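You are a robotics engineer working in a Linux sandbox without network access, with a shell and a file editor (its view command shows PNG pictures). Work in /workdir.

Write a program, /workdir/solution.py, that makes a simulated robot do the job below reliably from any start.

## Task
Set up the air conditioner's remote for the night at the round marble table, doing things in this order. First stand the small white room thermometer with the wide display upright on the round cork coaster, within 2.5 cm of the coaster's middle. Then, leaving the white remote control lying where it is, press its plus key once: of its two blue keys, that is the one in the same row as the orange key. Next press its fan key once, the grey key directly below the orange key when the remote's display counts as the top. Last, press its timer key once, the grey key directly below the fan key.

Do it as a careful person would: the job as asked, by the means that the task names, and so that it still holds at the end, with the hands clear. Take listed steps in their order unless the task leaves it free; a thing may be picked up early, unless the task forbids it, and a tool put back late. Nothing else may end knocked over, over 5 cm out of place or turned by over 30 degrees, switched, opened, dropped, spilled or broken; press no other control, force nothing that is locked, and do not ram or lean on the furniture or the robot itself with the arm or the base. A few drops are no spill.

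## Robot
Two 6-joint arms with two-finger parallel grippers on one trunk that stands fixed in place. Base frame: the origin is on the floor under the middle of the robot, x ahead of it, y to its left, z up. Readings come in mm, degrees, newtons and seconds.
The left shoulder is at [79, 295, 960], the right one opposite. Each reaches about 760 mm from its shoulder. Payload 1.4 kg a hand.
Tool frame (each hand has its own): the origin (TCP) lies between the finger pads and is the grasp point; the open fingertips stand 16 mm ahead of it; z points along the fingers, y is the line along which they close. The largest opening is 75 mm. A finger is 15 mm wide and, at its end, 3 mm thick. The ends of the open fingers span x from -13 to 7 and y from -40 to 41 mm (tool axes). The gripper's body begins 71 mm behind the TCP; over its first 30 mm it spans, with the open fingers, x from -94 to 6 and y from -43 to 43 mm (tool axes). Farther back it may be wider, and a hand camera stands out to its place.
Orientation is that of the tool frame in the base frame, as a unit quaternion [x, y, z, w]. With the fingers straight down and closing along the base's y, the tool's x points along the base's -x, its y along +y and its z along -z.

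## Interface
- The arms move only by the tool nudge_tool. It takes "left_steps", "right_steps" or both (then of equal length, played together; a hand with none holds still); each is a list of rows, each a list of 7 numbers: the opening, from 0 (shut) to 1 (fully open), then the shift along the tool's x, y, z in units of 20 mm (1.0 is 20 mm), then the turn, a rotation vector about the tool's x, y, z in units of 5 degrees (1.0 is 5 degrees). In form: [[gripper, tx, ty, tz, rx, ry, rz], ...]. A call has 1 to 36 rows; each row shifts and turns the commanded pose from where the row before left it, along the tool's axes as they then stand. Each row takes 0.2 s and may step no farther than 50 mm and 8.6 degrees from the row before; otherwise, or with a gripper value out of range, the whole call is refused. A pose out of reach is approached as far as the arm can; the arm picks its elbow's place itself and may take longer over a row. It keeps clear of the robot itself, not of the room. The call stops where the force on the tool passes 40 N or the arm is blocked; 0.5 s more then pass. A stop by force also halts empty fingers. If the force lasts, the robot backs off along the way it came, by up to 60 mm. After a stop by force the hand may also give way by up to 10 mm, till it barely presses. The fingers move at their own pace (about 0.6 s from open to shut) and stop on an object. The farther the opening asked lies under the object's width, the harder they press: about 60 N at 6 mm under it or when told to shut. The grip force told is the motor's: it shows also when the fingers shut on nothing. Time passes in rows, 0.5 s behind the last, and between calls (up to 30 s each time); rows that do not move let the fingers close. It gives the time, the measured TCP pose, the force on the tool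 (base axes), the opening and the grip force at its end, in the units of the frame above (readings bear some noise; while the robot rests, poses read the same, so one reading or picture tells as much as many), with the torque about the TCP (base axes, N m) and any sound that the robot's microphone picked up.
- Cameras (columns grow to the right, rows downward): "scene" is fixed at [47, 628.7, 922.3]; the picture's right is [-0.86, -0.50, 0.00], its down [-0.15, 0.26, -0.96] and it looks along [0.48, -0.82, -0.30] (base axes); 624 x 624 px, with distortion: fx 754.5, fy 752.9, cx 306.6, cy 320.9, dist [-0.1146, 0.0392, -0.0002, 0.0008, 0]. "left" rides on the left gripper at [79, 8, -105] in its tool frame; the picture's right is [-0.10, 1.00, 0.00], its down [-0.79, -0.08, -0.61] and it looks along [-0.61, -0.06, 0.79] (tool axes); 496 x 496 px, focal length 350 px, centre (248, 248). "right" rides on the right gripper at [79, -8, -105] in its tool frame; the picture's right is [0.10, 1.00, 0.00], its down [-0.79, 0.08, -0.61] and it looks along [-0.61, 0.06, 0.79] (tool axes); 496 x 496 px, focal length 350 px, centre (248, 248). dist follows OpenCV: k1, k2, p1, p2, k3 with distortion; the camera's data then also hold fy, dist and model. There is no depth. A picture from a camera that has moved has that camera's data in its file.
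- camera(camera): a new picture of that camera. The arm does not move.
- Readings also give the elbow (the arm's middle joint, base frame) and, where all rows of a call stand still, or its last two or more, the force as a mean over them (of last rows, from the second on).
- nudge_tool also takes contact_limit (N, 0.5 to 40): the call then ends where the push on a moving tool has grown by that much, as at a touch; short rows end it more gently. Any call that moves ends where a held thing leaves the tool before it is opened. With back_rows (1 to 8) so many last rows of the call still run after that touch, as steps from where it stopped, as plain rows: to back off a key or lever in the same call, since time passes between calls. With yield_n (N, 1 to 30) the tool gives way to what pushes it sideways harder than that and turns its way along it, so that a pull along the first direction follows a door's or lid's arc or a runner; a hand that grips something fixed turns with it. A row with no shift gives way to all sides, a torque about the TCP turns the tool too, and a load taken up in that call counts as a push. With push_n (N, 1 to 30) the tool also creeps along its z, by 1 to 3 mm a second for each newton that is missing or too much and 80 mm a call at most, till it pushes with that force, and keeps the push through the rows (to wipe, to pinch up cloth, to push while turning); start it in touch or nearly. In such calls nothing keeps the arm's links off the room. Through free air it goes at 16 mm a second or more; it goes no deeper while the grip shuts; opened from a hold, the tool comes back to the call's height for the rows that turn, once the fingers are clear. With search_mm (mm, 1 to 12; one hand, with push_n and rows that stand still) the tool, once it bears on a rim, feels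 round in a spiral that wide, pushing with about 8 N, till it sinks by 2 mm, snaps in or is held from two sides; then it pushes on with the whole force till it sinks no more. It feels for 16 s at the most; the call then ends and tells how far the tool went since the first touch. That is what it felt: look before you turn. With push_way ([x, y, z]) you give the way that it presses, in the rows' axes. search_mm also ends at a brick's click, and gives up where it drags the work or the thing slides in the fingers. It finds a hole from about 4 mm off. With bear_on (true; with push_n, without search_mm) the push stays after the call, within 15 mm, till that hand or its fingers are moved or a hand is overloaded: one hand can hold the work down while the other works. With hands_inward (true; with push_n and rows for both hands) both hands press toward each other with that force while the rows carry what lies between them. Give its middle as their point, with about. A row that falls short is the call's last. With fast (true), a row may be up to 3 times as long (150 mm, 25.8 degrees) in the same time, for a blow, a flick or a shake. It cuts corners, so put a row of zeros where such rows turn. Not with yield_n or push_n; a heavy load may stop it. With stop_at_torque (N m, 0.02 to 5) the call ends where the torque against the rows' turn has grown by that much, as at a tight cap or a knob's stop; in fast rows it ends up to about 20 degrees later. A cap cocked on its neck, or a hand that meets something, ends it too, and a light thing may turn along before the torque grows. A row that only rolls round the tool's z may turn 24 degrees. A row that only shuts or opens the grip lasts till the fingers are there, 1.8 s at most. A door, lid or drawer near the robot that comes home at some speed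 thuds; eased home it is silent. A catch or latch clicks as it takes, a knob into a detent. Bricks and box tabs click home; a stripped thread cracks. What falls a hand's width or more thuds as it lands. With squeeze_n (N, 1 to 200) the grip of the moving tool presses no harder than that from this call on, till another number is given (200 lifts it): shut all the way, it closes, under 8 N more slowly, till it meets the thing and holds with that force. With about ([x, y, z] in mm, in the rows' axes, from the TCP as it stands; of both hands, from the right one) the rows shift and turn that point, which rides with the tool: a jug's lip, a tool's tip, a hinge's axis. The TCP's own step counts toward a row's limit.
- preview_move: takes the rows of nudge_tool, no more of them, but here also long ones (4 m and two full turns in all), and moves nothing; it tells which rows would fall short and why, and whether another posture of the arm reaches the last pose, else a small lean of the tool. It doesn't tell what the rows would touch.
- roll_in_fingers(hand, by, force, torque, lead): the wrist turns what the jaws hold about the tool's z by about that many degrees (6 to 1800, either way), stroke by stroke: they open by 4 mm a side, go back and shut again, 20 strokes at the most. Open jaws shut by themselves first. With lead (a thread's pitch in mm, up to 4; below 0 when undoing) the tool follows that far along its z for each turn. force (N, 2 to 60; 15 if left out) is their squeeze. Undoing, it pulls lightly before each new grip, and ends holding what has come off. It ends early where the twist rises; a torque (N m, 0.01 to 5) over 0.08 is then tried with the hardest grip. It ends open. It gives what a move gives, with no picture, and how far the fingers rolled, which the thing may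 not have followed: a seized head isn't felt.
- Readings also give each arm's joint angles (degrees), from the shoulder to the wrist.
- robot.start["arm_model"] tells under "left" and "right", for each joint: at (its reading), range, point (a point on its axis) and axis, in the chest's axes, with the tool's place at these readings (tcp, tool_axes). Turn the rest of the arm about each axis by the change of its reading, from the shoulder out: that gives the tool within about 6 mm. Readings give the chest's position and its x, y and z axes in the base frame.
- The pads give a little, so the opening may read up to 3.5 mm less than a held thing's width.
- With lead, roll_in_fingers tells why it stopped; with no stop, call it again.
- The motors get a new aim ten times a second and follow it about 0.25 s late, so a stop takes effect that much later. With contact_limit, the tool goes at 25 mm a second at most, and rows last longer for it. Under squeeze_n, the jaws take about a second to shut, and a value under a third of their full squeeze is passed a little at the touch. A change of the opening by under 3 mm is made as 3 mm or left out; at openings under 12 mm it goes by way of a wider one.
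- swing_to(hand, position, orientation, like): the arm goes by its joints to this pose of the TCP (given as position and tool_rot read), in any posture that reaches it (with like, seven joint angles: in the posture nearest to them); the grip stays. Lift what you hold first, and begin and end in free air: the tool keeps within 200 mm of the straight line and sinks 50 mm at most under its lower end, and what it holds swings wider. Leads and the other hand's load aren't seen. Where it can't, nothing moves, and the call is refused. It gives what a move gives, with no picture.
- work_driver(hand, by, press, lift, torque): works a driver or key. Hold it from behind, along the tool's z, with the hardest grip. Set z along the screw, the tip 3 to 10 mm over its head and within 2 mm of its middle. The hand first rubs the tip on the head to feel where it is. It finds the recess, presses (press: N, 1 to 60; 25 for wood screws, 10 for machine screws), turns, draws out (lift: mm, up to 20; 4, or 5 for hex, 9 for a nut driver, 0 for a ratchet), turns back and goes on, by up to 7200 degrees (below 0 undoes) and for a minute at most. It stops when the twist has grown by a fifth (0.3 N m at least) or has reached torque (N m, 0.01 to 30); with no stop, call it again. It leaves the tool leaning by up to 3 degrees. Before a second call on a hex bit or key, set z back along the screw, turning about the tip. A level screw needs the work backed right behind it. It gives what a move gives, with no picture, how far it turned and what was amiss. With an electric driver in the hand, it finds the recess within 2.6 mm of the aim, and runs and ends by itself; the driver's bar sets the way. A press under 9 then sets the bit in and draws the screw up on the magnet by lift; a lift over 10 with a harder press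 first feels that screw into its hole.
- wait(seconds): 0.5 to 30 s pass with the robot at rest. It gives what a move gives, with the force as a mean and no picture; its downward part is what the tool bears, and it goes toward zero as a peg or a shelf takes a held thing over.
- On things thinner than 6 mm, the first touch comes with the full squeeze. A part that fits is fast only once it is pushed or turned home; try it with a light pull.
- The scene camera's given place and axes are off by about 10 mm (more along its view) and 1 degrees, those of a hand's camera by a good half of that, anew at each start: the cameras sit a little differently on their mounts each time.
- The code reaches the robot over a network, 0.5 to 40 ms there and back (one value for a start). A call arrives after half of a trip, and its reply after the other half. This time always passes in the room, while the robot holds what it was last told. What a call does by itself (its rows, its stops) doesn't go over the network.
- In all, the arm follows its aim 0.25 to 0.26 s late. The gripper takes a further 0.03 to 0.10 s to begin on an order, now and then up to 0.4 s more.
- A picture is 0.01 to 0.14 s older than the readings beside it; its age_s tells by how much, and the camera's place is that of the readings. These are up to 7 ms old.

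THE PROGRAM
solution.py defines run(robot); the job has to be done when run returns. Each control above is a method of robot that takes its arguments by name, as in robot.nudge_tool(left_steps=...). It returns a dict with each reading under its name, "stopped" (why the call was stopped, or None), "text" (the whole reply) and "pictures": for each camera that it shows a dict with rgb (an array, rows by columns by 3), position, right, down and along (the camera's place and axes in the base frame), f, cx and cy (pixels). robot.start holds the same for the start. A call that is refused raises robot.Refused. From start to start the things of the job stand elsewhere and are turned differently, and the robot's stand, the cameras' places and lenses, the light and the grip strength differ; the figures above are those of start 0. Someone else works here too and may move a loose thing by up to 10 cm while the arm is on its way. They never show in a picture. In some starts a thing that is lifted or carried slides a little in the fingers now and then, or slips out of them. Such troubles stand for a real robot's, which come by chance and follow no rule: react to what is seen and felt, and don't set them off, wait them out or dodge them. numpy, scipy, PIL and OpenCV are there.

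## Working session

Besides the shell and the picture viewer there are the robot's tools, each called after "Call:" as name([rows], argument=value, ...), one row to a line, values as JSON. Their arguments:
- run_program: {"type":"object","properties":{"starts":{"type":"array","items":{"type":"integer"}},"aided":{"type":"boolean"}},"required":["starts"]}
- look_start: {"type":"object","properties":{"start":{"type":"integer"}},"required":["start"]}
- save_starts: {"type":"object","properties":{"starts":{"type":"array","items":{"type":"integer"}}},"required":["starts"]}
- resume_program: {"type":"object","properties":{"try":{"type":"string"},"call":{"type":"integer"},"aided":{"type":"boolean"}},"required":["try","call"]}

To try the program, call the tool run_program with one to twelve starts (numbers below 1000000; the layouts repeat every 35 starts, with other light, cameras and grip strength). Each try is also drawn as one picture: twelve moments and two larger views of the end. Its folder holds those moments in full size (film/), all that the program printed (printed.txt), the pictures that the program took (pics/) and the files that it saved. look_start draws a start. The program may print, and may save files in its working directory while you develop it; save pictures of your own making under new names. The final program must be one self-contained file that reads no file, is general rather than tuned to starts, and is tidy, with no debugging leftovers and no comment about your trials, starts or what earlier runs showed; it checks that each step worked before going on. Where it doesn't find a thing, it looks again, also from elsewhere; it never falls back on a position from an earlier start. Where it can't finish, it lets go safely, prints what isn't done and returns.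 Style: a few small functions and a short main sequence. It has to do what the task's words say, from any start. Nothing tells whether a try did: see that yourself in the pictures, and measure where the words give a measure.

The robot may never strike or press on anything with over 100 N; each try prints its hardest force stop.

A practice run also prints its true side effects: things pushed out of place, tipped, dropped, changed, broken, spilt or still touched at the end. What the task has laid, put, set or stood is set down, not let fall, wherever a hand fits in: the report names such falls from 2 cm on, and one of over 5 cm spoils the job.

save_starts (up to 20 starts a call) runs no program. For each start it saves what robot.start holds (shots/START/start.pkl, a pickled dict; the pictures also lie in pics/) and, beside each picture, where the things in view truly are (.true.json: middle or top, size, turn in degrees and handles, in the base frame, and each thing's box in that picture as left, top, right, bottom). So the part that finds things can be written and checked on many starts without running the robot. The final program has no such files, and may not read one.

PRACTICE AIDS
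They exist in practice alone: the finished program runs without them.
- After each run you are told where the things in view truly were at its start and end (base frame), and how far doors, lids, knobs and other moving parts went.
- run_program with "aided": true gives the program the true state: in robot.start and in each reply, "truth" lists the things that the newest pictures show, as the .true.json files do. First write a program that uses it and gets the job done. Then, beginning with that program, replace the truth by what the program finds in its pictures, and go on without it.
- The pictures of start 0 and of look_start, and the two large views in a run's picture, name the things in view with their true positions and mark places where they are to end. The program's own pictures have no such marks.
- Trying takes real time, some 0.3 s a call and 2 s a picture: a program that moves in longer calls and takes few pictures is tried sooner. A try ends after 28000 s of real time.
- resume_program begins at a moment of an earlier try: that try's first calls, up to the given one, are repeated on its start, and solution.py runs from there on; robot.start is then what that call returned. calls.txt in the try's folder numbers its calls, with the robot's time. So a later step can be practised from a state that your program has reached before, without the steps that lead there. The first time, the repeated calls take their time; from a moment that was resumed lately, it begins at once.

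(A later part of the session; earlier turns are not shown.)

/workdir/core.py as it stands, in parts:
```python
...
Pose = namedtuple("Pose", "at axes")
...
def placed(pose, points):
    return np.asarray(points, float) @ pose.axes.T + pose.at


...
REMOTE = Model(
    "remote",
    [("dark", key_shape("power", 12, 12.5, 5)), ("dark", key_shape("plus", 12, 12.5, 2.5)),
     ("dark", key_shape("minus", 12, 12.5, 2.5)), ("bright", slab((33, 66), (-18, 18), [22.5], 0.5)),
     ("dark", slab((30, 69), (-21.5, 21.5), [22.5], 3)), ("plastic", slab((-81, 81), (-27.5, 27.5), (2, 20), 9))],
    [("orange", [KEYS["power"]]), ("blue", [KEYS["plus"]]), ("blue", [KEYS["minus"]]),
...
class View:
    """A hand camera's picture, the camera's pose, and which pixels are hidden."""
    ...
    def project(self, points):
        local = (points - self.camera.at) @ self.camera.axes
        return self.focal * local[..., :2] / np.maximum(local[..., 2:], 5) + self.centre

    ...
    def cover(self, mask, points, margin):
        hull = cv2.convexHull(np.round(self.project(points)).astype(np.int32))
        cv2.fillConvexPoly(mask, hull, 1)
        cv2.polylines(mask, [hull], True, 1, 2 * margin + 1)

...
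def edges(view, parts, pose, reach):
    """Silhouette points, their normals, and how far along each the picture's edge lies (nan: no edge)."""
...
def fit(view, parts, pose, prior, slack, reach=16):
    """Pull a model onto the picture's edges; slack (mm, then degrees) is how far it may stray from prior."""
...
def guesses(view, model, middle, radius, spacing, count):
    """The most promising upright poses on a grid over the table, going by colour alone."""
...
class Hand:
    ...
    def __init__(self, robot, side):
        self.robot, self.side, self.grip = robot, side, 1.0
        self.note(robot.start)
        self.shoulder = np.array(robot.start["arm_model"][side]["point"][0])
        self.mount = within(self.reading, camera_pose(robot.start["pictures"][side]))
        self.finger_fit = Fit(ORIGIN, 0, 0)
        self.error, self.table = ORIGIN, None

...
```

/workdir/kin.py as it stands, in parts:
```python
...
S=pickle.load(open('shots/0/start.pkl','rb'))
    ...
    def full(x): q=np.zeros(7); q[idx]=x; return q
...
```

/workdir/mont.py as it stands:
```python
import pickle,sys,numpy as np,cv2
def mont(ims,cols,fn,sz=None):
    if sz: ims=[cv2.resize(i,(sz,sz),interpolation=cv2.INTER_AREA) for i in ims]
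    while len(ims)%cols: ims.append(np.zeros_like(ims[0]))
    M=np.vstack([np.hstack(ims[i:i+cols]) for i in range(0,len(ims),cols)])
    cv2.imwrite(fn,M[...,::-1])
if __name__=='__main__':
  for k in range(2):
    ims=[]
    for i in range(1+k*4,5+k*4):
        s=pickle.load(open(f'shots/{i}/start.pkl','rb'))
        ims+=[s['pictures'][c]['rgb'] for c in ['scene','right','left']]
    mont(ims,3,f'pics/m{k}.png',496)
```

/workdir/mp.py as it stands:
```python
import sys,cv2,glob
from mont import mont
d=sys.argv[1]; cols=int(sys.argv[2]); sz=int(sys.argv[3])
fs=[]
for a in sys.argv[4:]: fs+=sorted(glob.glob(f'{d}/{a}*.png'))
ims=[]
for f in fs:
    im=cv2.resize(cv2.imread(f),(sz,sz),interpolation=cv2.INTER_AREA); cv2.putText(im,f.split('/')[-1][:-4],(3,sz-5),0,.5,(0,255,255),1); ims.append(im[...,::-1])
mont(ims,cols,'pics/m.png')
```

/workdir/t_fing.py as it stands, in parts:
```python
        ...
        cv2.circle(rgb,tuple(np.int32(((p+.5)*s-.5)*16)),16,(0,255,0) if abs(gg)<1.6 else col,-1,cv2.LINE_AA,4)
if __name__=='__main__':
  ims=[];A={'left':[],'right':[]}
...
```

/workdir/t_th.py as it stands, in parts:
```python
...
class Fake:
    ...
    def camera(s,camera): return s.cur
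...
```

```bash
cd /workdir; for s in 0 1 3; do echo == $s; cut -c8- runs/007_start$s/printed.txt | sed 's/click.*//; s/None//; s/\.0,/,/g' | cut -c1-90; done
```

```text
== 0
22 plus 4 12 1 -0.4 1.0 8.8 4 72 [[497, -63, 561.0]] [496.6 -55.  547.7] 
22 fan 8 8 1 -0.7 -0.4 11.6 2 73 [[499, -62, 561.0]] [500.2 -52.2 545.5] 
19 timer 8 8 0 1.4 1.8 8.8 2 74 [[503, -60, 561.0]] [502.1 -52.6 546.6] 
23 plus 20 12 1 -0.0 1.7 6.3 4 70 [[503, -60, 561.0]] [502.5 -54.3 548. ] 
23 fan 8 8 1 0.5 -0.3 11.2 2 72 [[503, -60, 561.0]] [504.5 -51.9 545.4] 
20 timer 8 8 0 1.9 0.4 8.2 2 75 [[506, -58, 561.0]] [504.5 -50.4 547.1] 
24 plus 20 5 1 -2.5 -1.7 5.8 0 74 [[506, -58, 561.0]] [505.9 -53.3 548.1] 
23 fan 20 8 1 1.5 1.2 8.7 1 72 [[506, -58, 561.0]] [505.  -49.3 546.8] 
20 timer 20 5 0 -0.4 0.6 7.1 1 72 [[510, -56, 561.0]] [511.5 -47.4 544.8] 
25 plus 2 5 0 0.3 -0.4 7.9 0 73 [[509, -56, 561.0]] [509.2 -49.4 548.5] 
24 fan 20 5 0 0.6 -2.1 10.5 0 73 [[509, -56, 561.0]] [507.7 -47.8 547.1] 
21 timer 20 12 0 1.0 0.6 8.5 1 75 [[509, -56, 561.0]] [507.7 -48.7 546.7] 
25 plus 8 12 0 -1.3 0.7 6.8 2 75 [[511, -55, 561.0]] [510.2 -48.9 548.4] 
25 fan 4 12 0 -0.1 0.2 8.7 4 70 [[518, -52, 561.0]] [517.1 -44.1 547.3] 
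23 timer 8 8 0 -0.9 -1.1 9.6 2 74 [[522, -50, 561.0]] [520.8 -42.7 546.8] 
28 plus 4 8 1 1.1 0.8 9.1 1 68 [[526, -47, 561.0]] [525.5 -40.8 548.6] 
28 fan 20 12 0 1.6 -0.8 10.4 1 72 [[526, -47, 561.0]] [525.4 -38.3 547.4] 
25 timer 8 5 0 -0.2 0.8 8.4 1 70 [[533, -43, 561.0]] [532.  -35.5 547.3] 
30 plus 8 5 0 -4.5 -2.1 5.0 0 70 [[533, -43, 561.0]] [532.6 -36.8 549.2] 
30 fan 2 12 0 0.6 -0.9 8.9 4 71 [[533, -43, 561.0]] [532.4 -34.7 547.9] 
27 timer 20 5 1 0.6 0.5 11.5 1 71 [[536, -42, 561.0]] [534.8 -33.5 547.9] 
31 plus 20 5 0 -2.0 1.3 4.4 0 71 [[536, -42, 561.0]] [535.2 -35.5 549.9] 
30 fan 8 5 0 -0.5 -2.3 9.4 0 69 [[536, -42, 561.0]] [535.5 -33.  548.1] 
27 timer 4 5 0 1.6 0.6 7.4 0 72 [[536, -42, 561.0]] [534.5 -32.9 548.2] 
31 plus 4 8 0 -1.1 0.4 7.6 0 68 [[536, -42, 561.0]] [535.8 -36.3 549.6] 
30 fan 2 8 0 -0.3 0.6 8.9 3 70 [[536, -42, 561.0]] [535.1 -32.7 547.6] 
27 timer 4 8 1 -1.7 1.3 8.3 1 71 [[538, -41, 561.0]] [537.5 -34.  548. ] 
31 plus 20 5 0 0.6 0.8 6.8 1 70 [[538, -41, 561.0]] [537.3 -35.6 549.4] 
31 fan 4 12 1 -0.5 -0.3 7.7 3 70 [[537, -41, 561.0]] [536.9 -32.4 547.7] 
28 timer 4 8 0 -0.6 0.3 7.6 3 73 [[542, -38, 561.0]] [540.7 -30.8 547.7] 
32 plus 20 8 0 -0.9 0.4 5.4 1 70 [[543, -38, 561.0]] [541.6 -31.5 549.7] 
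32 fan 8 12 0 1.4 -0.5 10.9 3 69 [[543, -38, 561.0]] [542.3 -28.7 547.8] 
29 timer 4 8 0 0.4 0.8 8.5 4 69 [[549, -34, 561.0]] [547.9 -25.9 547.7] 
34 plus 2 12 1 0.7 0.6 8.6 2 70 [[550, -34, 561.0]] [549.3 -29.  549.4] 
33 fan 8 12 1 -0.0 1.0 7.1 3 68 [[552, -33, 561.0]] [551.6 -24.4 548.3] 
31 timer 8 5 1 -0.1 0.6 7.7 3 69 [[558, -30, 561.0]] [557.  -21.8 548.3] 
36 plus 8 8 1 2.4 1.4 11.3 0 65 [[558, -30, 561.0]] [557.5 -23.8 550. ] 
35 fan 8 5 0 1.8 -0.9 11.3 1 66 [[558, -30, 561.0]] [557.9 -20.7 548.4] 
32 timer 8 5 0 0.0 0.0 8.0 0 69 [[558, -30, 561.0]] [557.9 -22.4 548.6] 
36 plus 2 12 1 0.5 2.1 7.5 4 68 [[558, -30, 561.0]] [557.  -23.6 549.9] 
35 fan 8 12 0 -2.2 -1.0 5.6 3 66 [[560, -28, 561.0]] [560.6 -21.3 548.6] 
33 timer 20 5 0 -0.3 -0.1 9.1 1 69 [[561, -28, 561.0]] [559.8 -20.5 548.7] 
36 plus 20 5 1 -2.0 -1.3 5.7 0 69 [[561, -28, 561.0]] [560.2 -23.3 550.1] 
36 fan 4 8 1 0.4 0.9 7.5 2 65 [[561, -28, 561.0]] [560.1 -19.1 548.6] 
33 timer 4 12 1 1.7 1.3 5.8 0 68 [[558, -28, 561.0]] [557.6 -20.3 548.9] 
36 plus 8 12 0 -0.3 0.4 7.8 1 65 [[558, -28, 561.0]] [556.8 -21.1 549.9] 
36 fan 8 12 0 1.0 0.3 10.8 1 67 [[558, -28, 561.0]] [557.8 -19.5 548.6] 
32 timer 2 8 0 -1.3 -0.5 6.3 0 70 [[558, -28, 561.0]] [556.4 -19.6 548.4] 
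36 plus 4 5 1 1.1 0.9 8.8 0 64 [[558, -28, 561.0]] [557.3 -21.8 550.9] 
36 fan 2 8 0 1.7 -0.5 10.9 4 66 [[558, -28, 561.0]] [557.  -19.1 548.2] 
32 timer 2 8 1 -0.2 0.8 7.5 3 71 [[559, -28, 561.0]] [557.4 -19.3 548. ] 
36 plus 8 5 0 -0.2 -0.5 6.9 1 68 [[561, -27, 561.0]] [561.1 -21.6 549.6] 
36 fan 8 5 0 0.8 1.2 8.8 1 66 [[562, -26, 561.0]] [561.1 -18.1 548.4] 
33 timer 20 8 0 0.3 0.8 8.6 1 69 [[562, -27, 561.0]] [560.6 -18.4 548.5] 
37 plus 2 12 1 -2.0 -0.9 5.5 0 68 [[562, -27, 561.0]] [560.7 -21.9 550.4] 
36 fan 20 5 0 1.7 -1.7 12.0 0 65 [[562, -26, 561.0]] [561.8 -18.1 548.5] 
33 timer 8 8 0 -0.7 1.2 7.9 0 68 [[562, -26, 561.0]] [560.2 -17.9 548.5] 
37 plus 8 8 1 -0.3 0.3 9.0 0 64 [[562, -26, 561.0]] [561.2 -21.5 550.4] 
36 fan 4 8 1 -1.2 -0.4 7.8 4 66 [[562, -26, 561.0]] [561.5 -17.9 548.2] 
33 timer 8 5 0 -0.1 -0.1 8.4 2 69 [[564, -25, 561.0]] [562.3 -17.3 548.6] 
== 1
8 plus 4 12 0 0.2 1.4 8.6 1 89 [[397, -113, 561.0]] [ 397.2 -111.5  546.9] 
8 fan 8 5 1 -1.1 -0.3 7.6 1 93 [[397, -113, 561.0]] [ 397.3 -108.4  546.6] 
8 timer 2 8 1 -1.1 -0.2 7.6 1 97 [[397, -113, 561.0]] [ 398.2 -108.7  547.2] 
8 plus 2 8 0 -1.2 0.6 8.3 1 90 [[398, -113, 561.0]] [ 397.1 -110.5  547. ] 
8 fan 4 8 1 0.6 0.3 7.2 1 92 [[398, -113, 561.0]] [ 397.1 -108.1  546.7] 
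8 timer 2 5 1 -1.3 0.3 7.5 1 99 [[397, -113, 561.0]] [ 397.7 -108.8  547.2] 
8 plus 4 8 1 1.3 1.7 8.9 1 90 [[398, -113, 561.0]] [ 396.8 -110.3  547. ] 
8 fan 8 8 1 1.5 -0.4 8.8 1 91 [[398, -113, 561.0]] [ 397.4 -108.8  547.1] 
8 timer 8 12 0 -1.5 -0.7 8.0 1 97 [[398, -113, 561.0]] [ 398.1 -109.3  547.2] 
8 plus 20 5 1 1.3 0.6 8.2 1 91 [[397, -113, 561.0]] [ 396.6 -110.3  547.1] 
8 fan 2 8 0 -0.8 -1.8 8.3 1 92 [[397, -113, 561.0]] [ 397.3 -108.6  547. ] 
8 timer 2 8 0 0.5 -0.1 8.7 1 96 [[397, -113, 561.0]] [ 397.9 -108.3  546.8] 
8 plus 8 8 0 1.5 1.1 9.2 1 90 [[397, -113, 561.0]] [ 397.4 -111.4  546.9] 
8 fan 4 12 1 0.5 1.0 8.0 1 93 [[397, -113, 561.0]] [ 397.2 -108.2  546.9] 
8 timer 4 8 0 -1.0 0.3 7.5 1 98 [[397, -113, 561.0]] [ 397.4 -108.9  546.9] 
8 plus 8 8 1 -1.6 1.5 8.9 1 92 [[397, -113, 561.0]] [ 396.9 -110.8  546.9] 
8 fan 20 12 1 0.3 0.3 7.8 1 92 [[398, -112, 561.0]] [ 397.6 -108.1  547. ] 
8 timer 8 5 0 1.7 1.3 9.4 1 97 [[398, -112, 561.0]] [ 398.2 -108.9  547. ] 
8 plus 2 12 1 0.6 1.7 8.2 1 90 [[398, -113, 561.0]] [ 397.5 -111.6  546.9] 
8 fan 2 12 1 1.1 -0.7 8.7 1 91 [[398, -112, 561.0]] [ 397.7 -108.4  547.1] 
8 timer 4 5 0 -1.5 -0.5 7.9 1 97 [[398, -112, 561.0]] [ 398.2 -109.   547.2] 
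8 plus 2 5 1 0.3 1.4 8.7 1 90 [[398, -112, 561.0]] [ 397.6 -111.4  546.9] 
8 fan 4 5 1 -0.9 -0.5 7.4 1 92 [[398, -112, 561.0]] [ 397.9 -108.3  547.2] 
8 timer 8 5 1 -1.1 -1.0 8.2 1 97 [[398, -112, 561.0]] [ 397.7 -108.1  547.3] 
8 plus 8 12 1 -1.3 -0.5 7.7 1 90 [[398, -113, 561.0]] [ 397.8 -111.5  547. ] 
8 fan 2 12 0 -0.3 0.1 7.5 1 92 [[398, -113, 561.0]] [ 397.9 -108.5  547. ] 
8 timer 2 12 0 0.4 -0.7 8.4 1 97 [[398, -113, 561.0]] [ 397.7 -107.9  547.1] 
8 plus 8 8 1 -0.7 -0.5 7.5 2 91 [[398, -113, 561.0]] [ 397.8 -111.5  546.9] 
8 fan 2 5 1 -0.5 0.4 7.4 1 91 [[398, -113, 561.0]] [ 397.1 -107.9  547. ] 
8 timer 20 5 0 -0.0 0.1 9.5 1 98 [[398, -113, 561.0]] [ 397.5 -108.3  547. ] 
8 plus 4 5 1 -0.8 0.6 8.7 0 90 [[397, -113, 561.0]] [ 396.7 -110.   547.3] 
8 fan 4 8 1 0.3 0.6 9.2 1 90 [[397, -113, 561.0]] [ 397.7 -109.8  547.2] 
8 timer 2 12 0 2.0 0.1 9.6 1 97 [[397, -113, 561.0]] [ 398.  -108.8  546.7] 
8 plus 2 12 1 1.0 0.2 8.7 1 90 [[397, -113, 561.0]] [ 397.3 -111.8  546.9] 
8 fan 2 8 0 0.3 0.5 7.9 1 92 [[397, -113, 561.0]] [ 397.1 -108.7  547.1] 
8 timer 4 12 1 -1.7 -0.3 7.3 1 99 [[397, -113, 561.0]] [ 398.2 -109.5  547.2] 
8 plus 4 12 0 1.9 -0.3 9.4 1 92 [[397, -113, 561.0]] [ 396.4 -110.1  546.6] 
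8 fan 4 12 1 -0.3 -0.3 8.3 1 92 [[397, -113, 561.0]] [ 397.8 -109.9  547.2] 
8 timer 2 8 0 -0.7 -1.3 7.7 1 99 [[397, -113, 561.0]] [ 397.5 -108.6  547.1] 
8 plus 2 12 1 -0.1 1.7 9.3 1 92 [[397, -113, 561.0]] [ 397.2 -111.   547.1] 
8 fan 20 8 1 -0.8 0.1 7.3 1 92 [[397, -113, 561.0]] [ 397.1 -108.2  547.3] 
8 timer 2 5 0 -0.1 0.4 8.6 1 98 [[397, -113, 561.0]] [ 397.5 -108.7  546.9] 
8 plus 2 5 1 -1.2 1.9 7.5 1 92 [[397, -113, 561.0]] [ 397.5 -111.6  547.1] 
8 fan 2 8 1 0.5 -0.0 7.3 1 92 [[397, -113, 561.0]] [ 397.4 -109.1  546.9] 
8 timer 20 12 0 0.4 -0.0 7.8 1 98 [[397, -113, 561.0]] [ 397.8 -109.8  546.8] 
8 plus 8 8 0 0.2 2.0 8.5 1 92 [[397, -113, 561.0]] [ 397.3 -111.5  546.8] 
8 fan 4 12 1 -0.7 -0.4 8.0 1 92 [[397, -113, 561.0]] [ 397.1 -108.6  546.7] 
8 timer 4 8 0 -1.8 0.3 7.8 1 99 [[397, -113, 561.0]] [ 397.6 -109.3  547. ] 
8 plus 20 12 1 -1.2 1.4 8.9 3 90 [[397, -113, 561.0]] [ 397.4 -111.7  546.7] 
8 fan 20 5 0 -0.4 -0.5 7.1 2 92 [[397, -113, 561.0]] [ 396.5 -108.4  547. ] 
8 timer 2 5 1 -1.6 0.4 8.3 1 98 [[397, -113, 561.0]] [ 397.8 -109.8  546.9] 
8 plus 20 12 0 0.3 0.4 9.4 1 91 [[397, -113, 561.0]] [ 396.7 -111.1  546.9] 
8 fan 20 5 0 1.3 -1.6 8.1 0 92 [[397, -113, 561.0]] [ 396.8 -109.1  547.4] 
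8 timer 8 8 0 -0.2 -0.6 7.9 1 98 [[397, -113, 561.0]] [ 396.8 -108.3  546.9] 
8 plus 20 5 1 0.5 -0.1 8.2 1 91 [[397, -113, 561.0]] [ 396.5 -111.7  546.9] 
8 fan 4 8 1 -0.2 0.1 7.9 1 92 [[397, -113, 561.0]] [ 396.9 -108.4  547. ] 
8 timer 8 5 1 0.6 0.5 8.9 1 96 [[397, -113, 561.0]] [ 397.7 -108.6  547.1] 
8 plus 20 5 0 -1.2 -0.0 7.8 1 92 [[397, -113, 561.0]] [ 396.8 -111.5  546.8] 
8 fan 20 8 1 -0.9 -0.6 7.7 1 93 [[397, -113, 561.0]] [ 397.2 -108.6  546.9] 
8 timer 4 12 0 -0.1 0.0 7.7 1 99 [[397, -113, 561.0]] [ 397.1 -108.7  547. ] 
== 3
14 plus 20 5 0 -0.6 1.4 8.7 1 76 [[447, -63, 561.0]] [447.5 -56.7 550.6] 
14 fan 8 12 1 0.5 -0.3 7.3 2 78 [[447, -63, 561.0]] [447.4 -51.5 550.5] 
12 timer 8 8 1 0.5 -0.1 8.6 0 79 [[449, -62, 561.0]] [453.5 -46.9 547.2] 
16 plus 20 8 0 -0.2 -1.4 8.7 0 79 [[444, -65, 561.0]] [446.9 -56.3 551.5] 
14 fan 4 12 1 0.5 0.3 8.5 1 79 [[444, -65, 561.0]] [444.1 -53.6 550.5] 
11 timer 4 12 0 -1.0 -0.1 11.9 1 81 [[444, -65, 561.0]] [447.1 -50.9 547.5] 
15 plus 8 5 0 -2.0 -1.6 6.6 0 80 [[441, -68, 561.0]] [444.1 -58.4 551.2] 
13 fan 4 12 1 0.8 -0.2 8.4 1 80 [[441, -68, 561.0]] [442.6 -58.3 550.3] 
11 timer 2 5 1 1.0 0.9 7.9 1 81 [[442, -68, 561.0]] [444.2 -53.4 547.3] 
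14 plus 8 12 0 -1.7 -1.1 6.9 0 82 [[442, -68, 561.0]] [441.9 -61.4 550.9] 
13 fan 8 8 0 0.3 0.2 7.1 1 80 [[442, -68, 561.0]] [441.6 -56.8 550.2] 
11 timer 20 8 0 -1.4 -1.1 12.5 1 82 [[442, -68, 561.0]] [444.7 -53.1 547.1] 
14 plus 8 8 1 0.2 -1.0 8.4 0 79 [[442, -68, 561.0]] [442.3 -61.3 550.7] 
13 fan 20 8 0 0.8 1.1 8.3 1 79 [[442, -68, 561.0]] [442.4 -56.5 550.3] 
11 timer 8 5 0 1.4 0.8 7.9 1 80 [[443, -67, 561.0]] [446.  -52.5 547.4] 
14 plus 8 12 0 2.7 0.8 9.8 1 81 [[442, -68, 561.0]] [442.7 -60.9 551.2] 
13 fan 20 8 1 0.4 0.0 7.9 1 79 [[442, -68, 561.0]] [442.4 -57.3 550.4] 
11 timer 20 12 0 1.3 0.3 8.1 1 82 [[445, -67, 561.0]] [444.1 -54.7 550.1] 
14 plus 20 8 1 4.2 1.6 10.6 1 80 [[445, -67, 561.0]] [444.5 -60.7 550.9] 
13 fan 2 8 0 0.5 -0.7 8.3 1 80 [[446, -66, 561.0]] [446.8 -55.9 550.3] 
11 timer 4 8 0 -0.6 -1.9 12.6 1 82 [[446, -66, 561.0]] [448.6 -52.2 547.4] 
15 plus 8 8 0 -1.2 -0.6 7.1 0 81 [[446, -66, 561.0]] [445.9 -60.1 551. ] 
14 fan 2 5 0 0.0 0.2 7.7 1 79 [[446, -66, 561.0]] [445.4 -55.4 549.8] 
11 timer 4 12 0 0.9 -0.0 8.1 1 80 [[446, -66, 561.0]] [448.9 -52.5 547.4] 
15 plus 4 5 1 -0.4 -0.6 8.3 0 80 [[446, -67, 561.0]] [445.4 -59.8 551.5] 
14 fan 8 8 0 -0.3 -0.5 7.9 0 78 [[446, -67, 561.0]] [445.6 -55.3 550.4] 
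11 timer 20 5 0 1.0 0.6 7.6 1 80 [[446, -67, 561.0]] [448.8 -52.3 547.5] 
15 plus 8 8 0 0.3 0.0 8.9 0 79 [[445, -67, 561.0]] [445.8 -60.6 550.9] 
14 fan 20 5 0 1.0 0.9 8.0 1 79 [[445, -67, 561.0]] [444.9 -56.2 550.4] 
11 timer 20 8 1 -1.6 -0.7 12.6 1 80 [[445, -67, 561.0]] [448.4 -54.4 547.7] 
14 plus 4 8 1 -2.4 -1.6 6.2 0 80 [[446, -67, 561.0]] [445.5 -60.1 551. ] 
14 fan 8 12 1 -0.1 0.5 6.9 1 79 [[446, -67, 561.0]] [445.5 -55.8 550.4] 
11 timer 4 12 1 2.8 1.7 9.3 1 79 [[446, -66, 561.0]] [449.4 -52.5 546.9] 
15 plus 8 5 1 0.2 -0.9 7.8 0 81 [[444, -68, 561.0]] [445.2 -59.9 551.1] 
14 fan 8 5 1 0.9 -0.9 9.1 1 80 [[444, -68, 561.0]] [444.7 -57.6 550.2] 
11 timer 8 5 1 0.0 -1.3 12.4 1 82 [[445, -68, 561.0]] [447.5 -54.1 547.7] 
14 plus 2 5 0 -0.5 -1.1 7.9 0 80 [[445, -68, 561.0]] [444.9 -61.2 550.8] 
13 fan 20 8 0 -0.6 -0.7 7.2 1 79 [[445, -68, 561.0]] [445.1 -56.4 550.1] 
11 timer 4 5 0 -0.1 -0.4 7.1 1 81 [[445, -68, 561.0]] [448.7 -54.  547.6] 
15 plus 20 5 0 -2.2 -1.8 6.6 0 80 [[445, -68, 561.0]] [445.1 -61.2 551. ] 
13 fan 20 8 0 0.8 1.0 7.5 1 80 [[445, -68, 561.0]] [444.7 -57.2 550.4] 
11 timer 20 12 0 -1.1 -1.3 12.3 2 82 [[445, -68, 561.0]] [447.5 -54.  547.4] 
14 plus 20 8 1 0.3 -0.8 8.3 0 79 [[447, -66, 561.0]] [447.4 -59.9 551.2] 
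14 fan 2 5 0 0.9 0.1 7.3 1 78 [[447, -66, 561.0]] [447.6 -55.2 550.4] 
12 timer 2 8 1 0.3 -0.3 7.8 1 80 [[447, -66, 561.0]] [450.6 -52.1 547.4] 
15 plus 20 5 1 1.2 0.5 8.3 0 81 [[445, -68, 561.0]] [447.1 -59.4 551.1] 
14 fan 4 5 0 0.5 -2.0 10.0 1 80 [[445, -68, 561.0]] [445.6 -57.  550.1] 
11 timer 20 12 1 1.1 -0.4 8.1 1 80 [[446, -67, 561.0]] [448.6 -53.3 547.6] 
15 plus 4 8 1 -0.3 -0.5 7.8 0 80 [[445, -68, 561.0]] [445.7 -61.  551.1] 
14 fan 4 5 0 1.0 -2.3 9.9 1 79 [[445, -68, 561.0]] [445.6 -57.1 550.2] 
11 timer 4 12 1 0.5 0.3 7.2 1 80 [[447, -67, 561.0]] [450.6 -53.8 547.4] 
15 plus 8 5 0 -1.3 -0.4 7.1 0 81 [[447, -67, 561.0]] [445.9 -58.7 551.3] 
14 fan 4 12 0 -3.1 -1.8 7.3 1 79 [[447, -67, 561.0]] [447.4 -56.3 550.2] 
12 timer 2 8 1 0.4 0.7 7.4 1 78 [[448, -66, 561.0]] [450.8 -53.6 547.7] 
15 plus 20 5 1 -1.2 -0.9 8.8 0 81 [[447, -68, 561.0]] [447.4 -60.6 550.8] 
14 fan 8 5 1 -0.5 0.0 8.0 1 79 [[447, -68, 561.0]] [447.  -56.7 550.5] 
12 timer 8 5 1 1.0 0.6 7.8 1 80 [[450, -66, 561.0]] [449.9 -54.9 550.5] 
15 plus 8 8 0 -0.4 -0.9 8.2 0 79 [[450, -66, 561.0]] [449.6 -59.6 551.4] 
14 fan 8 8 0 1.2 0.0 8.0 1 78 [[450, -66, 561.0]] [450.2 -55.1 550.5] 
12 timer 8 8 1 -0.2 0.5 9.0 1 82 [[451, -65, 561.0]] [451.5 -54.1 550.6] 
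```

```bash
cd /workdir && ls runs/007_start24/pics; python3 mp.py runs/007_start24/pics 4 400 000_right 001 003 005 007 009 011 013
```

```text
000_left.json
000_left.png
000_right.json
000_right.png
000_scene.json
000_scene.png
001_right.json
001_right.png
003_right.json
003_right.png
005_right.json
005_right.png
008_right.json
008_right.png
010_right.json
010_right.png
012_right.json
012_right.png
015_right.json
015_right.png
```

View /workdir/pics/m.png

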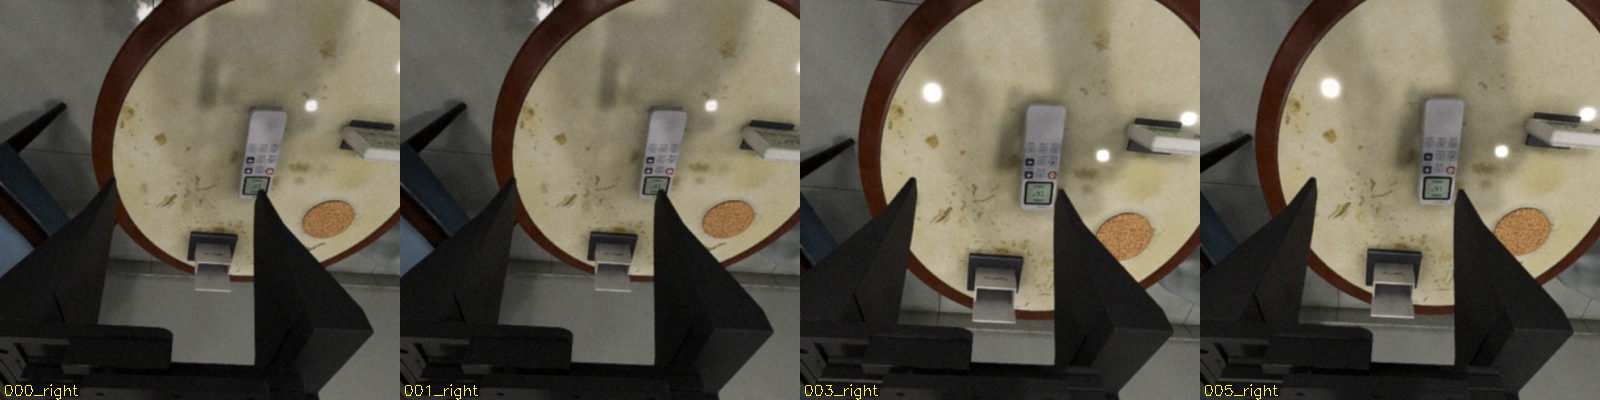

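```bash
cd /workdir && python3 - <<'E'
from kin import *
m=S['arm_model']['right']
for k in m: print(k, np.round(m[k],2).tolist())
A=np.array(m['tool_axes']); 
for p,a in zip(m['point'],m['axis']): print(np.round(A@(np.array(p)-m['tcp']),1), np.round(A@a,2))
E
python3 -c "import mujoco" 
```

```text
at [25.63, 34.21, 0.0, 95.14, 50.15, 89.6, 25.62]
range [[-148.0, 173.0], [-88.0, 118.0], [0.0, 0.0], [2.0, 175.0], [-88.0, 88.0], [2.0, 178.0], [-118.0, 118.0]]
point [[60.0, -300.0, -40.9], [78.0, -291.3, 0.0], [78.0, -291.3, 0.0], [211.8, -227.1, 218.3], [417.0, -128.7, 109.4], [453.2, -111.4, 35.7], [417.7, -128.1, 0.1]]
axis [[0.0, 0.0, 1.0], [-0.43, 0.9, 0.0], [0.0, 0.0, 0.0], [-0.43, 0.9, 0.0], [-0.43, 0.9, 0.0], [-0.9, -0.43, -0.01], [0.0, 0.01, -1.0]]Traceback (most recent call last):
  File "<stdin>", line 3, in <module>
    return _wrapfunc(a, 'round', decimals=decimals, out=out)
    return _wrapit(obj, method, *args, **kwds)
    result = getattr(arr, method)(*args, **kwds)
numpy._core._exceptions._UFuncOutputCastingError: Cannot cast ufunc 'multiply' output from dtype('float64') to dtype('bool') with casting rule 'same_kind'
```

```bash
cd /workdir && python3 - <<'E'
from kin import *
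m=S['arm_model']['right']
print(m)
A=np.array(m['tool_axes']); 
for p,a in zip(m['point'],m['axis']): print(np.round(A@(np.array(p)-m['tcp']),1), np.round(A@a,2))
E
python3 -c "import mujoco" 
```

```text
{'at': [25.63, 34.21, 0.0, 95.14, 50.15, 89.6, 25.62], 'range': [[-148.0, 173.0], [-88.0, 118.0], [0.0, 0.0], [2.0, 175.0], [-88.0, 88.0], [2.0, 178.0], [-118.0, 118.0]], 'point': [[60.0, -300.0, -40.9], [78.0, -291.3, 0.0], [78.0, -291.3, 0.0], [211.8, -227.1, 218.3], [417.0, -128.7, 109.4], [453.2, -111.4, 35.7], [417.7, -128.1, 0.1]], 'axis': [[0.0, 0.0, 1.0], [-0.4326, 0.9016, 0.0], [0.0, 0.0, 0.0], [-0.4326, 0.9016, 0.0], [-0.4326, 0.9016, 0.0], [-0.9016, -0.4325, -0.0088], [0.005, 0.01, -0.9999]], 'slides': [False, False, False, False, False, False, False], 'tcp': [374.4, -126.8, -131.1], 'tool_axes': [[-1.0, -0.0001, -0.005], [-0.0001, 1.0, 0.01], [0.005, 0.01, -0.9999]]}
[ 314.  -172.3  -93.5] [-0.    0.01 -1.  ]
[ 295.8 -163.2 -134.2] [0.43 0.9  0.01]
[ 295.8 -163.2 -134.2] [0. 0. 0.]
[ 160.9  -96.8 -351.2] [0.43 0.9  0.01]
[ -43.8    0.5 -240.3] [0.43 0.9  0.01]
[ -79.6   17.1 -166.2] [ 0.9  -0.43 -0.  ]
[ -44.    0. -131.] [-0.  0.  1.]
```

```bash
cd /workdir && cat dbg.py; ls runs/007_start3/pics | wc -l; cat runs/007_start3/pics/$(ls runs/007_start3/pics | sed -n 41p); python3 - <<'E'
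import pickle,cv2,numpy as np
from core import *
from mont import mont
d=pickle.load(open('/workdir/runs/006_start3/looks.pkl','rb'))
ims=[]
for i in (39,43):
    l=d['looks'][i]; pic=l['reply']['pictures']['right']; v=View(pic); v.camera=Pose(*l['camera']); p=Pose(*l['found']['remote'])
    c=v.project(placed(p,(20,0,22))).astype(int); x0,y0=max(0,c[0]-125),max(0,c[1]-130)
    im=cv2.resize(pic['rgb'][y0:y0+220,x0:x0+250],None,fx=3.5,fy=3.5,interpolation=cv2.INTER_CUBIC)
    pts,n,g,_=edges(v,REMOTE.parts,p,3)
    for q,gg in zip(v.project(pts),g):
        cv2.circle(im,tuple((((q-(x0,y0))+.5)*3.5-.5).round().astype(int)),1,(0,255,0) if abs(gg)<1 else (255,0,0),-1)
    ims.append(im)
cv2.imwrite('pics/m.png',np.hstack(ims)[...,::-1])
E
```

```text
import numpy as np,cv2
def draw(C,view,rgb,parts,pose,s=1):
    pts,n,g,_=C.edges(view,parts,pose,3)
    for p,gg in zip(view.project(pts),g):
        cv2.circle(rgb,tuple(int(a) for a in ((p+.5)*s-.5)*16),12,(0,255,0) if abs(gg)<1.6 else (255,0,0),-1,cv2.LINE_AA,4)
134
{"position": [362.5, -106.2, 683.4], "right": [-0.635, 0.7724, -0.0121], "down": [0.4584, 0.3895, 0.7989], "along": [0.6217, 0.5018, -0.6013], "f": 350.3, "cx": 248.0, "cy": 248.0, "age_s": 0.023}
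```

View /workdir/pics/m.png

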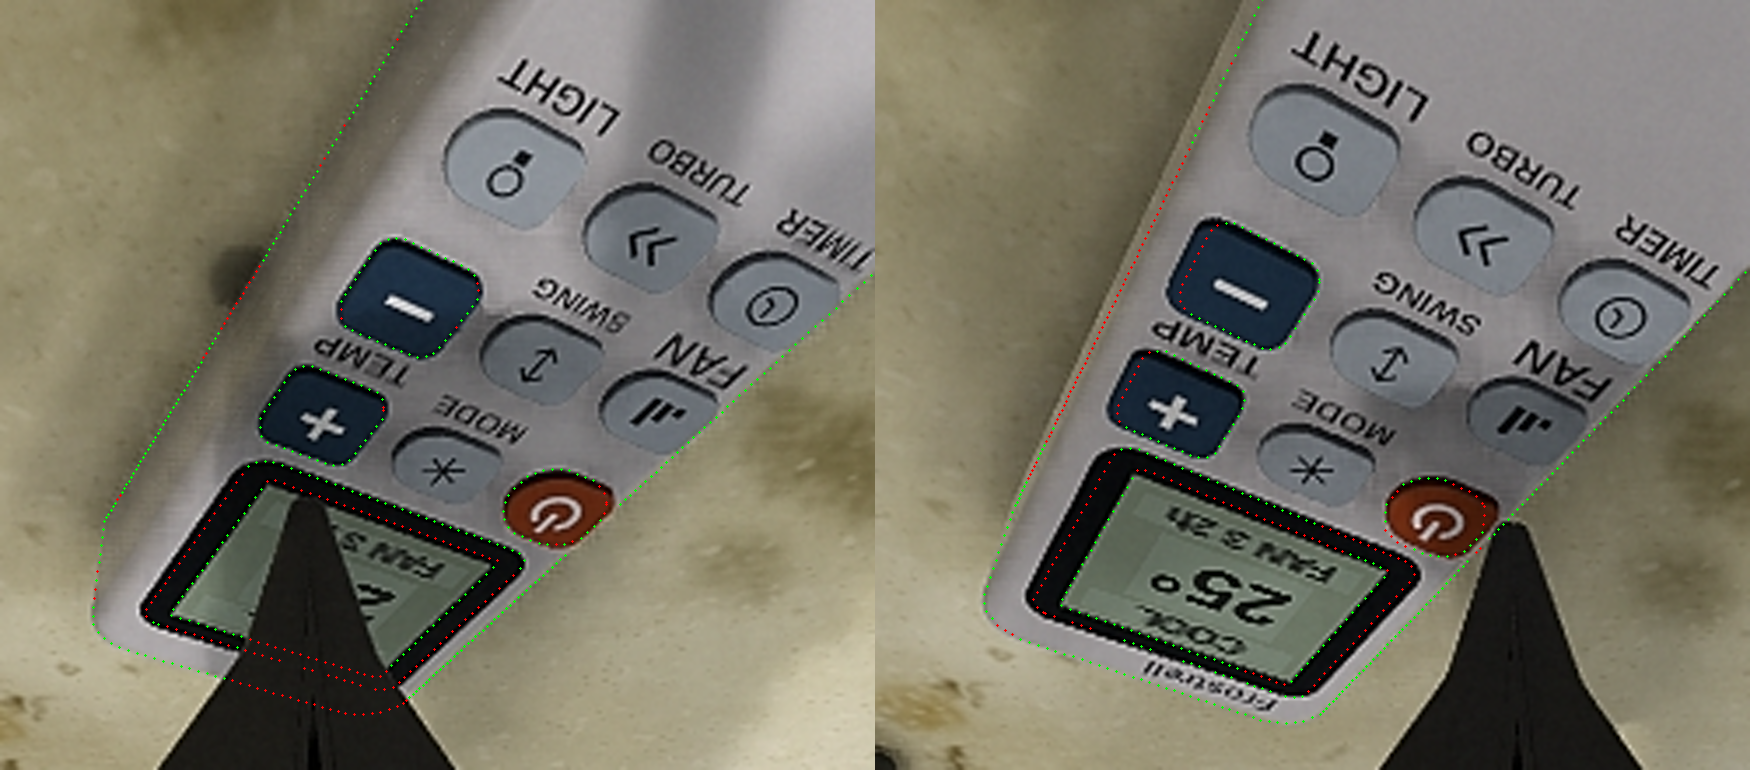

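```bash
cd /workdir && cat > ba_remote.py <<'E'
import sys,pickle,json,glob,numpy as np,cv2
from core import *
from scipy.optimize import least_squares
from scipy.sparse import lil_matrix
np.set_printoptions(suppress=True,precision=2,linewidth=180)
P0=dict(kx1=20,kx2=0,kl=12,kw=12.5,kr=2.5,pl=12,pw=12.5,pr=5,ktop=24,ix0=35,ix1=64,iy=17,iz=22.5,ox0=30,ox1=69,oy=21.5,orad=3,bx=81,by=27.5,br=9,bz0=2,bz1=18,inset=2,yoff=0,kx3=20,ky3=17.5)
names=list(P0)
def sl(xs,ys,zs,r,count=24):
    a=(np.arange(count)+.5)*2*np.pi/count
    x=np.where(np.cos(a)>0,xs[1]-r,xs[0]+r)+r*np.cos(a); y=np.where(np.sin(a)>0,ys[1]-r,ys[0]+r)+r*np.sin(a)
    return np.vstack([np.c_[x,y,np.full(count,z)] for z in zs])
def parts(v):
    p=dict(zip(names,v)); k=lambda x,y,l,w,r: sl((x-l/2,x+l/2),(y-w/2,y+w/2),(22,p['ktop']),r)
    i=p['inset']
    return [('dark',k(p['kx3'],17.5,p['pl'],p['pw'],p['pr'])),('dark',k(20,-17.5,p['kl'],p['kw'],p['kr'])),('dark',k(p['kx2'],-17.5,p['kl'],p['kw'],p['kr'])),
      ('bright',sl((p['ix0'],p['ix1']),(-p['iy']+p['yoff'],p['iy']+p['yoff']),[p['iz']],.3)),('dark',sl((p['ox0'],p['ox1']),(-p['oy'],p['oy']),[22,p['iz']],p['orad'])),
      ('plastic',np.vstack([sl((-p['bx'],p['bx']),(-p['by'],p['by']),(p['bz0'],p['bz1']),p['br']),sl((-p['bx']+i,p['bx']-i),(-p['by']+i,p['by']-i),(0,22),p['br']-i)]))]
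def load():
    out=[]
    for run,step in (('005_start3',4),('006_start3',7)):
        d=pickle.load(open(f'runs/{run}/looks.pkl','rb'))
        for l in [l for l in d['looks'] if 'remote' in l['found']][1::step]:
            v=View(l['reply']['pictures'][l['side']]); v.camera=Pose(*l['camera']); v.rgb=l['reply']['pictures'][l['side']]['rgb']; out.append((v,Pose(*l['found']['remote'])))
    for run,n in (('007_start0',14),('007_start1',12),('007_start3',8)):
        res=[l for l in open(f'runs/{run}/printed.txt') if l.startswith('RESULT')]
        fs=sorted(glob.glob(f'runs/{run}/pics/*_right.json'))[-60:]
        for j in np.linspace(1,58,n).astype(int):
            pic=json.load(open(fs[j])); pic['rgb']=cv2.imread(fs[j][:-4]+'png')[...,::-1].copy(); v=View(pic); v.rgb=pic['rgb']
            at=np.array(res[j].split(']]')[1].split('[')[1].split(']')[0].split(),float)
            v.table=at; ps=guesses(v,REMOTE,at,60,2,2); 
            out.append((v,ps[0]))
    for v,_ in out:
        m=(v.maps['bright']<0.22).astype(np.uint8); m=cv2.morphologyEx(m,cv2.MORPH_OPEN,np.ones((3,3)))
        tri=np.zeros_like(m); cv2.fillConvexPoly(tri,np.array([(225,205),(275,205),(400,496),(100,496)]),1); v.hidden=tri
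    return out
def dist(view,pts,px):
    q=view.project(pts); h=q[cv2.convexHull(q.astype(np.float32),returnPoints=False)[:,0]]; s=np.roll(h,-1,0)-h; n=s[:,::-1]*(1,-1)/(np.linalg.norm(s,axis=1)[:,None]+1e-9)
    ok=np.linalg.norm(s,axis=1)>1e-3
    return (px@n[ok].T-(h[ok]*n[ok]).sum(1)).max(1)
if __name__=='__main__':
    data=load(); v=np.array(list(P0.values()),float); v0=v.copy(); poses=[p for _,p in data]
    for it in range(3):
        pr=parts(v); obs=[]
        for k,(view,_) in enumerate(data):
            best=None
            for dz in ((0,5,-5) if it==0 else (0,)):
                d=poses[k].at-view.camera.at; g=Pose(poses[k].at+d/np.linalg.norm(d)*dz,poses[k].axes)
                r=fit(view,pr[:5] if it==0 else pr,g,g,(30,30,30,5,5,20),8 if it==0 else 4)
                if best is None or r.match>best.match: best=r
            poses[k]=best.pose; o=[]; keep=view.hidden.copy()
            for part in pr:
                pts,n,g,_=edges(view,[part],poses[k],3); ok=np.isfinite(g); o.append((view.project(pts)+n*g[:,None])[ok]); view.cover(view.hidden,placed(poses[k],part[1]),1)
            view.hidden=keep; obs.append(o)
        def res(x):
            pr=parts(x[:len(v)]); out=[(x[:len(v)]-v0)/3]
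            for k,(view,_) in enumerate(data):
                c=x[len(v)+6*k:][:6]; p=Pose(poses[k].at+c[:3],Rotation.from_rotvec(c[3:]/100).as_matrix()@poses[k].axes)
                out+=[dist(view,placed(p,s),o)*(0.5 if m=='plastic' else 1) for (m,s),o in zip(pr,obs[k]) if len(o)]
            return np.concatenate(out)
        x=np.r_[v,np.zeros(6*len(data))]; n=[sum(len(o) for o in ob) for ob in obs]; J=lil_matrix((len(v)+sum(n),len(x)),dtype=int); J[:,:len(v)]=1; a=len(v)
        for k,c in enumerate(n): J[a:a+c,len(v)+6*k:len(v)+6*k+6]=1; a+=c
        r=least_squares(res,x,jac_sparsity=J,loss='cauchy',f_scale=.5,max_nfev=15,diff_step=None,x_scale='jac')
        v=r.x[:len(v)]; print({k:round(float(a),2) for k,a in zip(names,v)},np.median(abs(r.fun)))
        for k in range(len(data)):
            c=r.x[len(v)+6*k:][:6]; poses[k]=Pose(poses[k].at+c[:3],Rotation.from_rotvec(c[3:]/100).as_matrix()@poses[k].axes)
    a=len(v)
    for k,c in enumerate(n): print(k,poses[k].at,poses[k].axes[:2,2]*57.3,data[k][1].at,np.median(abs(r.fun[a:a+c])).round(2),c); a+=c
    pickle.dump((v,[tuple(p) for p in poses]),open('ba_remote.pkl','wb'))
E
time python3 ba_remote.py
```

```text
{'kx1': 20.33, 'kx2': 0.41, 'kl': 11.63, 'kw': 12.78, 'kr': 2.31, 'pl': 11.74, 'pw': 13.39, 'pr': 4.85, 'ktop': 23.66, 'ix0': 33.69, 'ix1': 65.13, 'iy': 17.3, 'iz': 22.46, 'ox0': 30.04, 'ox1': 69.13, 'oy': 21.93, 'orad': 4.79, 'bx': 80.09, 'by': 26.98, 'br': 7.27, 'bz0': 2.08, 'bz1': 17.38, 'inset': 2.34, 'yoff': -0.16, 'kx3': 20.06, 'ky3': 17.5} 0.20622711538180738
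{'kx1': 19.95, 'kx2': 0.49, 'kl': 11.8, 'kw': 12.93, 'kr': 2.39, 'pl': 11.83, 'pw': 13.64, 'pr': 5.12, 'ktop': 23.55, 'ix0': 33.82, 'ix1': 65.24, 'iy': 17.38, 'iz': 22.36, 'ox0': 29.99, 'ox1': 69.39, 'oy': 22.32, 'orad': 5.44, 'bx': 79.83, 'by': 26.98, 'br': 7.18, 'bz0': 1.75, 'bz1': 17.55, 'inset': 2.29, 'yoff': -0.36, 'kx3': 20.14, 'ky3': 17.5} 0.14578810886836635
{'kx1': 19.89, 'kx2': 0.5, 'kl': 11.91, 'kw': 13.01, 'kr': 2.46, 'pl': 11.98, 'pw': 13.74, 'pr': 5.29, 'ktop': 23.48, 'ix0': 33.9, 'ix1': 65.32, 'iy': 17.41, 'iz': 22.27, 'ox0': 29.96, 'ox1': 69.49, 'oy': 22.38, 'orad': 5.52, 'bx': 79.66, 'by': 26.98, 'br': 7.56, 'bz0': 1.54, 'bz1': 17.69, 'inset': 2.19, 'yoff': -0.36, 'kx3': 20.12, 'ky3': 17.5} 0.14098268537023273
0 [441.32 -55.61 549.16] [-2.71 -1.41] [442.41 -55.04 545.22] 0.14 181
1 [446.37 -57.57 553.03] [-1.13  0.99] [446.8  -57.27 552.76] 0.18 281
2 [446.34 -55.53 554.38] [-1.11  1.03] [447.8  -54.5  552.91] 0.14 407
3 [449.64 -53.79 553.14] [-1.21  1.24] [450.59 -52.95 552.65] 0.2 196
4 [449.62 -50.26 554.88] [-1.02  0.76] [452.58 -49.07 553.3 ] 0.14 416
5 [455.56 -46.02 555.75] [-0.91  0.62] [458.89 -44.81 553.53] 0.13 386
6 [463.53 -40.67 553.41] [-0.73  0.34] [464.66 -40.2  552.91] 0.3 374
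7 [445.45 -56.17 554.82] [-1.07  1.  ] [447.21 -54.99 552.99] 0.14 431
8 [446.   -56.99 555.54] [-1.13  1.05] [447.67 -55.88 553.82] 0.12 385
9 [449.19 -55.86 554.  ] [-1.14  1.14] [450.08 -55.16 553.44] 0.22 249
10 [453.95 -51.58 554.21] [-1.14  1.13] [455.05 -50.83 553.48] 0.2 297
11 [457.75 -45.52 557.52] [-0.95  0.68] [461.64 -44.04 554.7 ] 0.1 365
12 [464.1  -41.77 555.47] [-1.08 -0.01] [465.63 -41.51 554.44] 0.21 374
13 [461.22 -42.42 554.93] [-0.56  0.41] [467.28 -38.9  549.15] 0.11 477
14 [463.57 -43.6  555.3 ] [-0.5   0.26] [468.97 -40.91 549.61] 0.12 537
15 [495.15 -60.26 554.79] [-0.39 -1.54] [498.2 -62.2 550. ] 0.22 570
16 [504.06 -55.75 553.26] [-0.79 -3.49] [504.5 -58.4 550. ] 0.39 535
17 [506.99 -56.3  554.68] [-0.59 -0.65] [513.2 -59.4 550. ] 0.25 405
18 [516.83 -49.74 554.5 ] [-0.36 -1.07] [520.8 -50.7 550. ] 0.21 394
19 [530.46 -43.73 554.61] [-0.54 -0.75] [538.6 -44.8 550. ] 0.22 365
20 [531.61 -40.17 554.98] [-0.49 -1.01] [543.5 -41.  550. ] 0.22 451
21 [535.15 -42.48 554.62] [-0.52 -0.63] [545.3 -41.6 550. ] 0.23 345
22 [538.65 -35.87 554.11] [-0.41 -1.13] [544.3 -38.7 550. ] 0.21 440
23 [555.79 -30.46 554.46] [-0.48 -0.73] [561.5 -21.8 550. ] 0.22 322
24 [558.75 -27.86 553.62] [-0.49 -1.82] [564.6 -31.3 550. ] 0.24 418
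25 [555.67 -26.82 554.37] [-0.36 -1.77] [565.6 -28.3 550. ] 0.33 384
26 [553.92 -26.21 554.  ] [-0.44 -1.48] [565.  -27.1 550. ] 0.22 404
27 [559.09 -24.68 553.68] [-0.42 -1.84] [568.6 -26.4 550. ] 0.24 372
28 [558.29 -25.   553.78] [-0.42 -1.43] [567.5 -25.9 550. ] 0.21 423
29 [ 389.65 -113.8   559.78] [0.2  0.55] [ 395.3 -108.4  550. ] 0.1 536
30 [ 390.07 -115.46  559.3 ] [0.13 1.13] [ 398.8 -108.3  550. ] 0.13 375
31 [ 389.43 -113.82  560.17] [0.13 0.78] [ 401.9 -112.3  550. ] 0.09 562
32 [ 389.9  -113.47  560.14] [0.15 0.74] [ 395.6 -108.1  550. ] 0.09 537
33 [ 390.86 -116.66  559.2 ] [0.07 1.12] [ 399.6 -113.4  550. ] 0.13 362
34 [ 389.45 -113.4   560.21] [0.11 0.7 ] [ 399.7 -109.9  550. ] 0.09 550
35 [ 389.58 -114.37  560.02] [0.16 0.79] [ 402.  -112.8  550. ] 0.09 567
36 [ 390.17 -115.2   560.24] [0.17 1.02] [ 395.8 -109.9  550. ] 0.09 568
37 [ 390.71 -116.87  559.28] [0.08 1.09] [ 397.5 -117.6  550. ] 0.12 342
38 [ 389.32 -114.81  559.8 ] [0.12 0.72] [ 399.6 -111.3  550. ] 0.09 558
39 [ 389.33 -114.32  560.48] [0.16 0.83] [ 394.8 -109.1  550. ] 0.08 554
40 [ 389.62 -113.93  560.04] [0.22 0.65] [ 401.2 -108.6  550. ] 0.1 537
41 [444.32 -50.26 558.16] [-1.35 -0.55] [453.4 -51.5 550. ] 0.1 394
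42 [440.88 -59.85 557.28] [-1.46 -0.4 ] [447.9 -59.4 550. ] 0.15 387
43 [440.84 -53.15 558.03] [-1.23 -0.64] [454.1 -50.7 550. ] 0.1 407
44 [442.68 -53.94 558.29] [-1.35 -0.59] [455.6 -49.3 550. ] 0.12 395
45 [444.2  -58.31 557.27] [-1.48 -0.29] [451.2 -59.9 550. ] 0.16 388
46 [441.38 -54.62 558.18] [-1.29 -0.66] [453.5 -54.  550. ] 0.11 435
47 [442.73 -55.62 557.84] [-1.34 -0.52] [453.6 -53.1 550. ] 0.13 428
48 [447.38 -53.59 557.98] [-1.39 -0.62] [454.2 -47.1 550. ] 0.11 440
real	0m38.434s
user	0m41.753s
sys	0m0.979s
```

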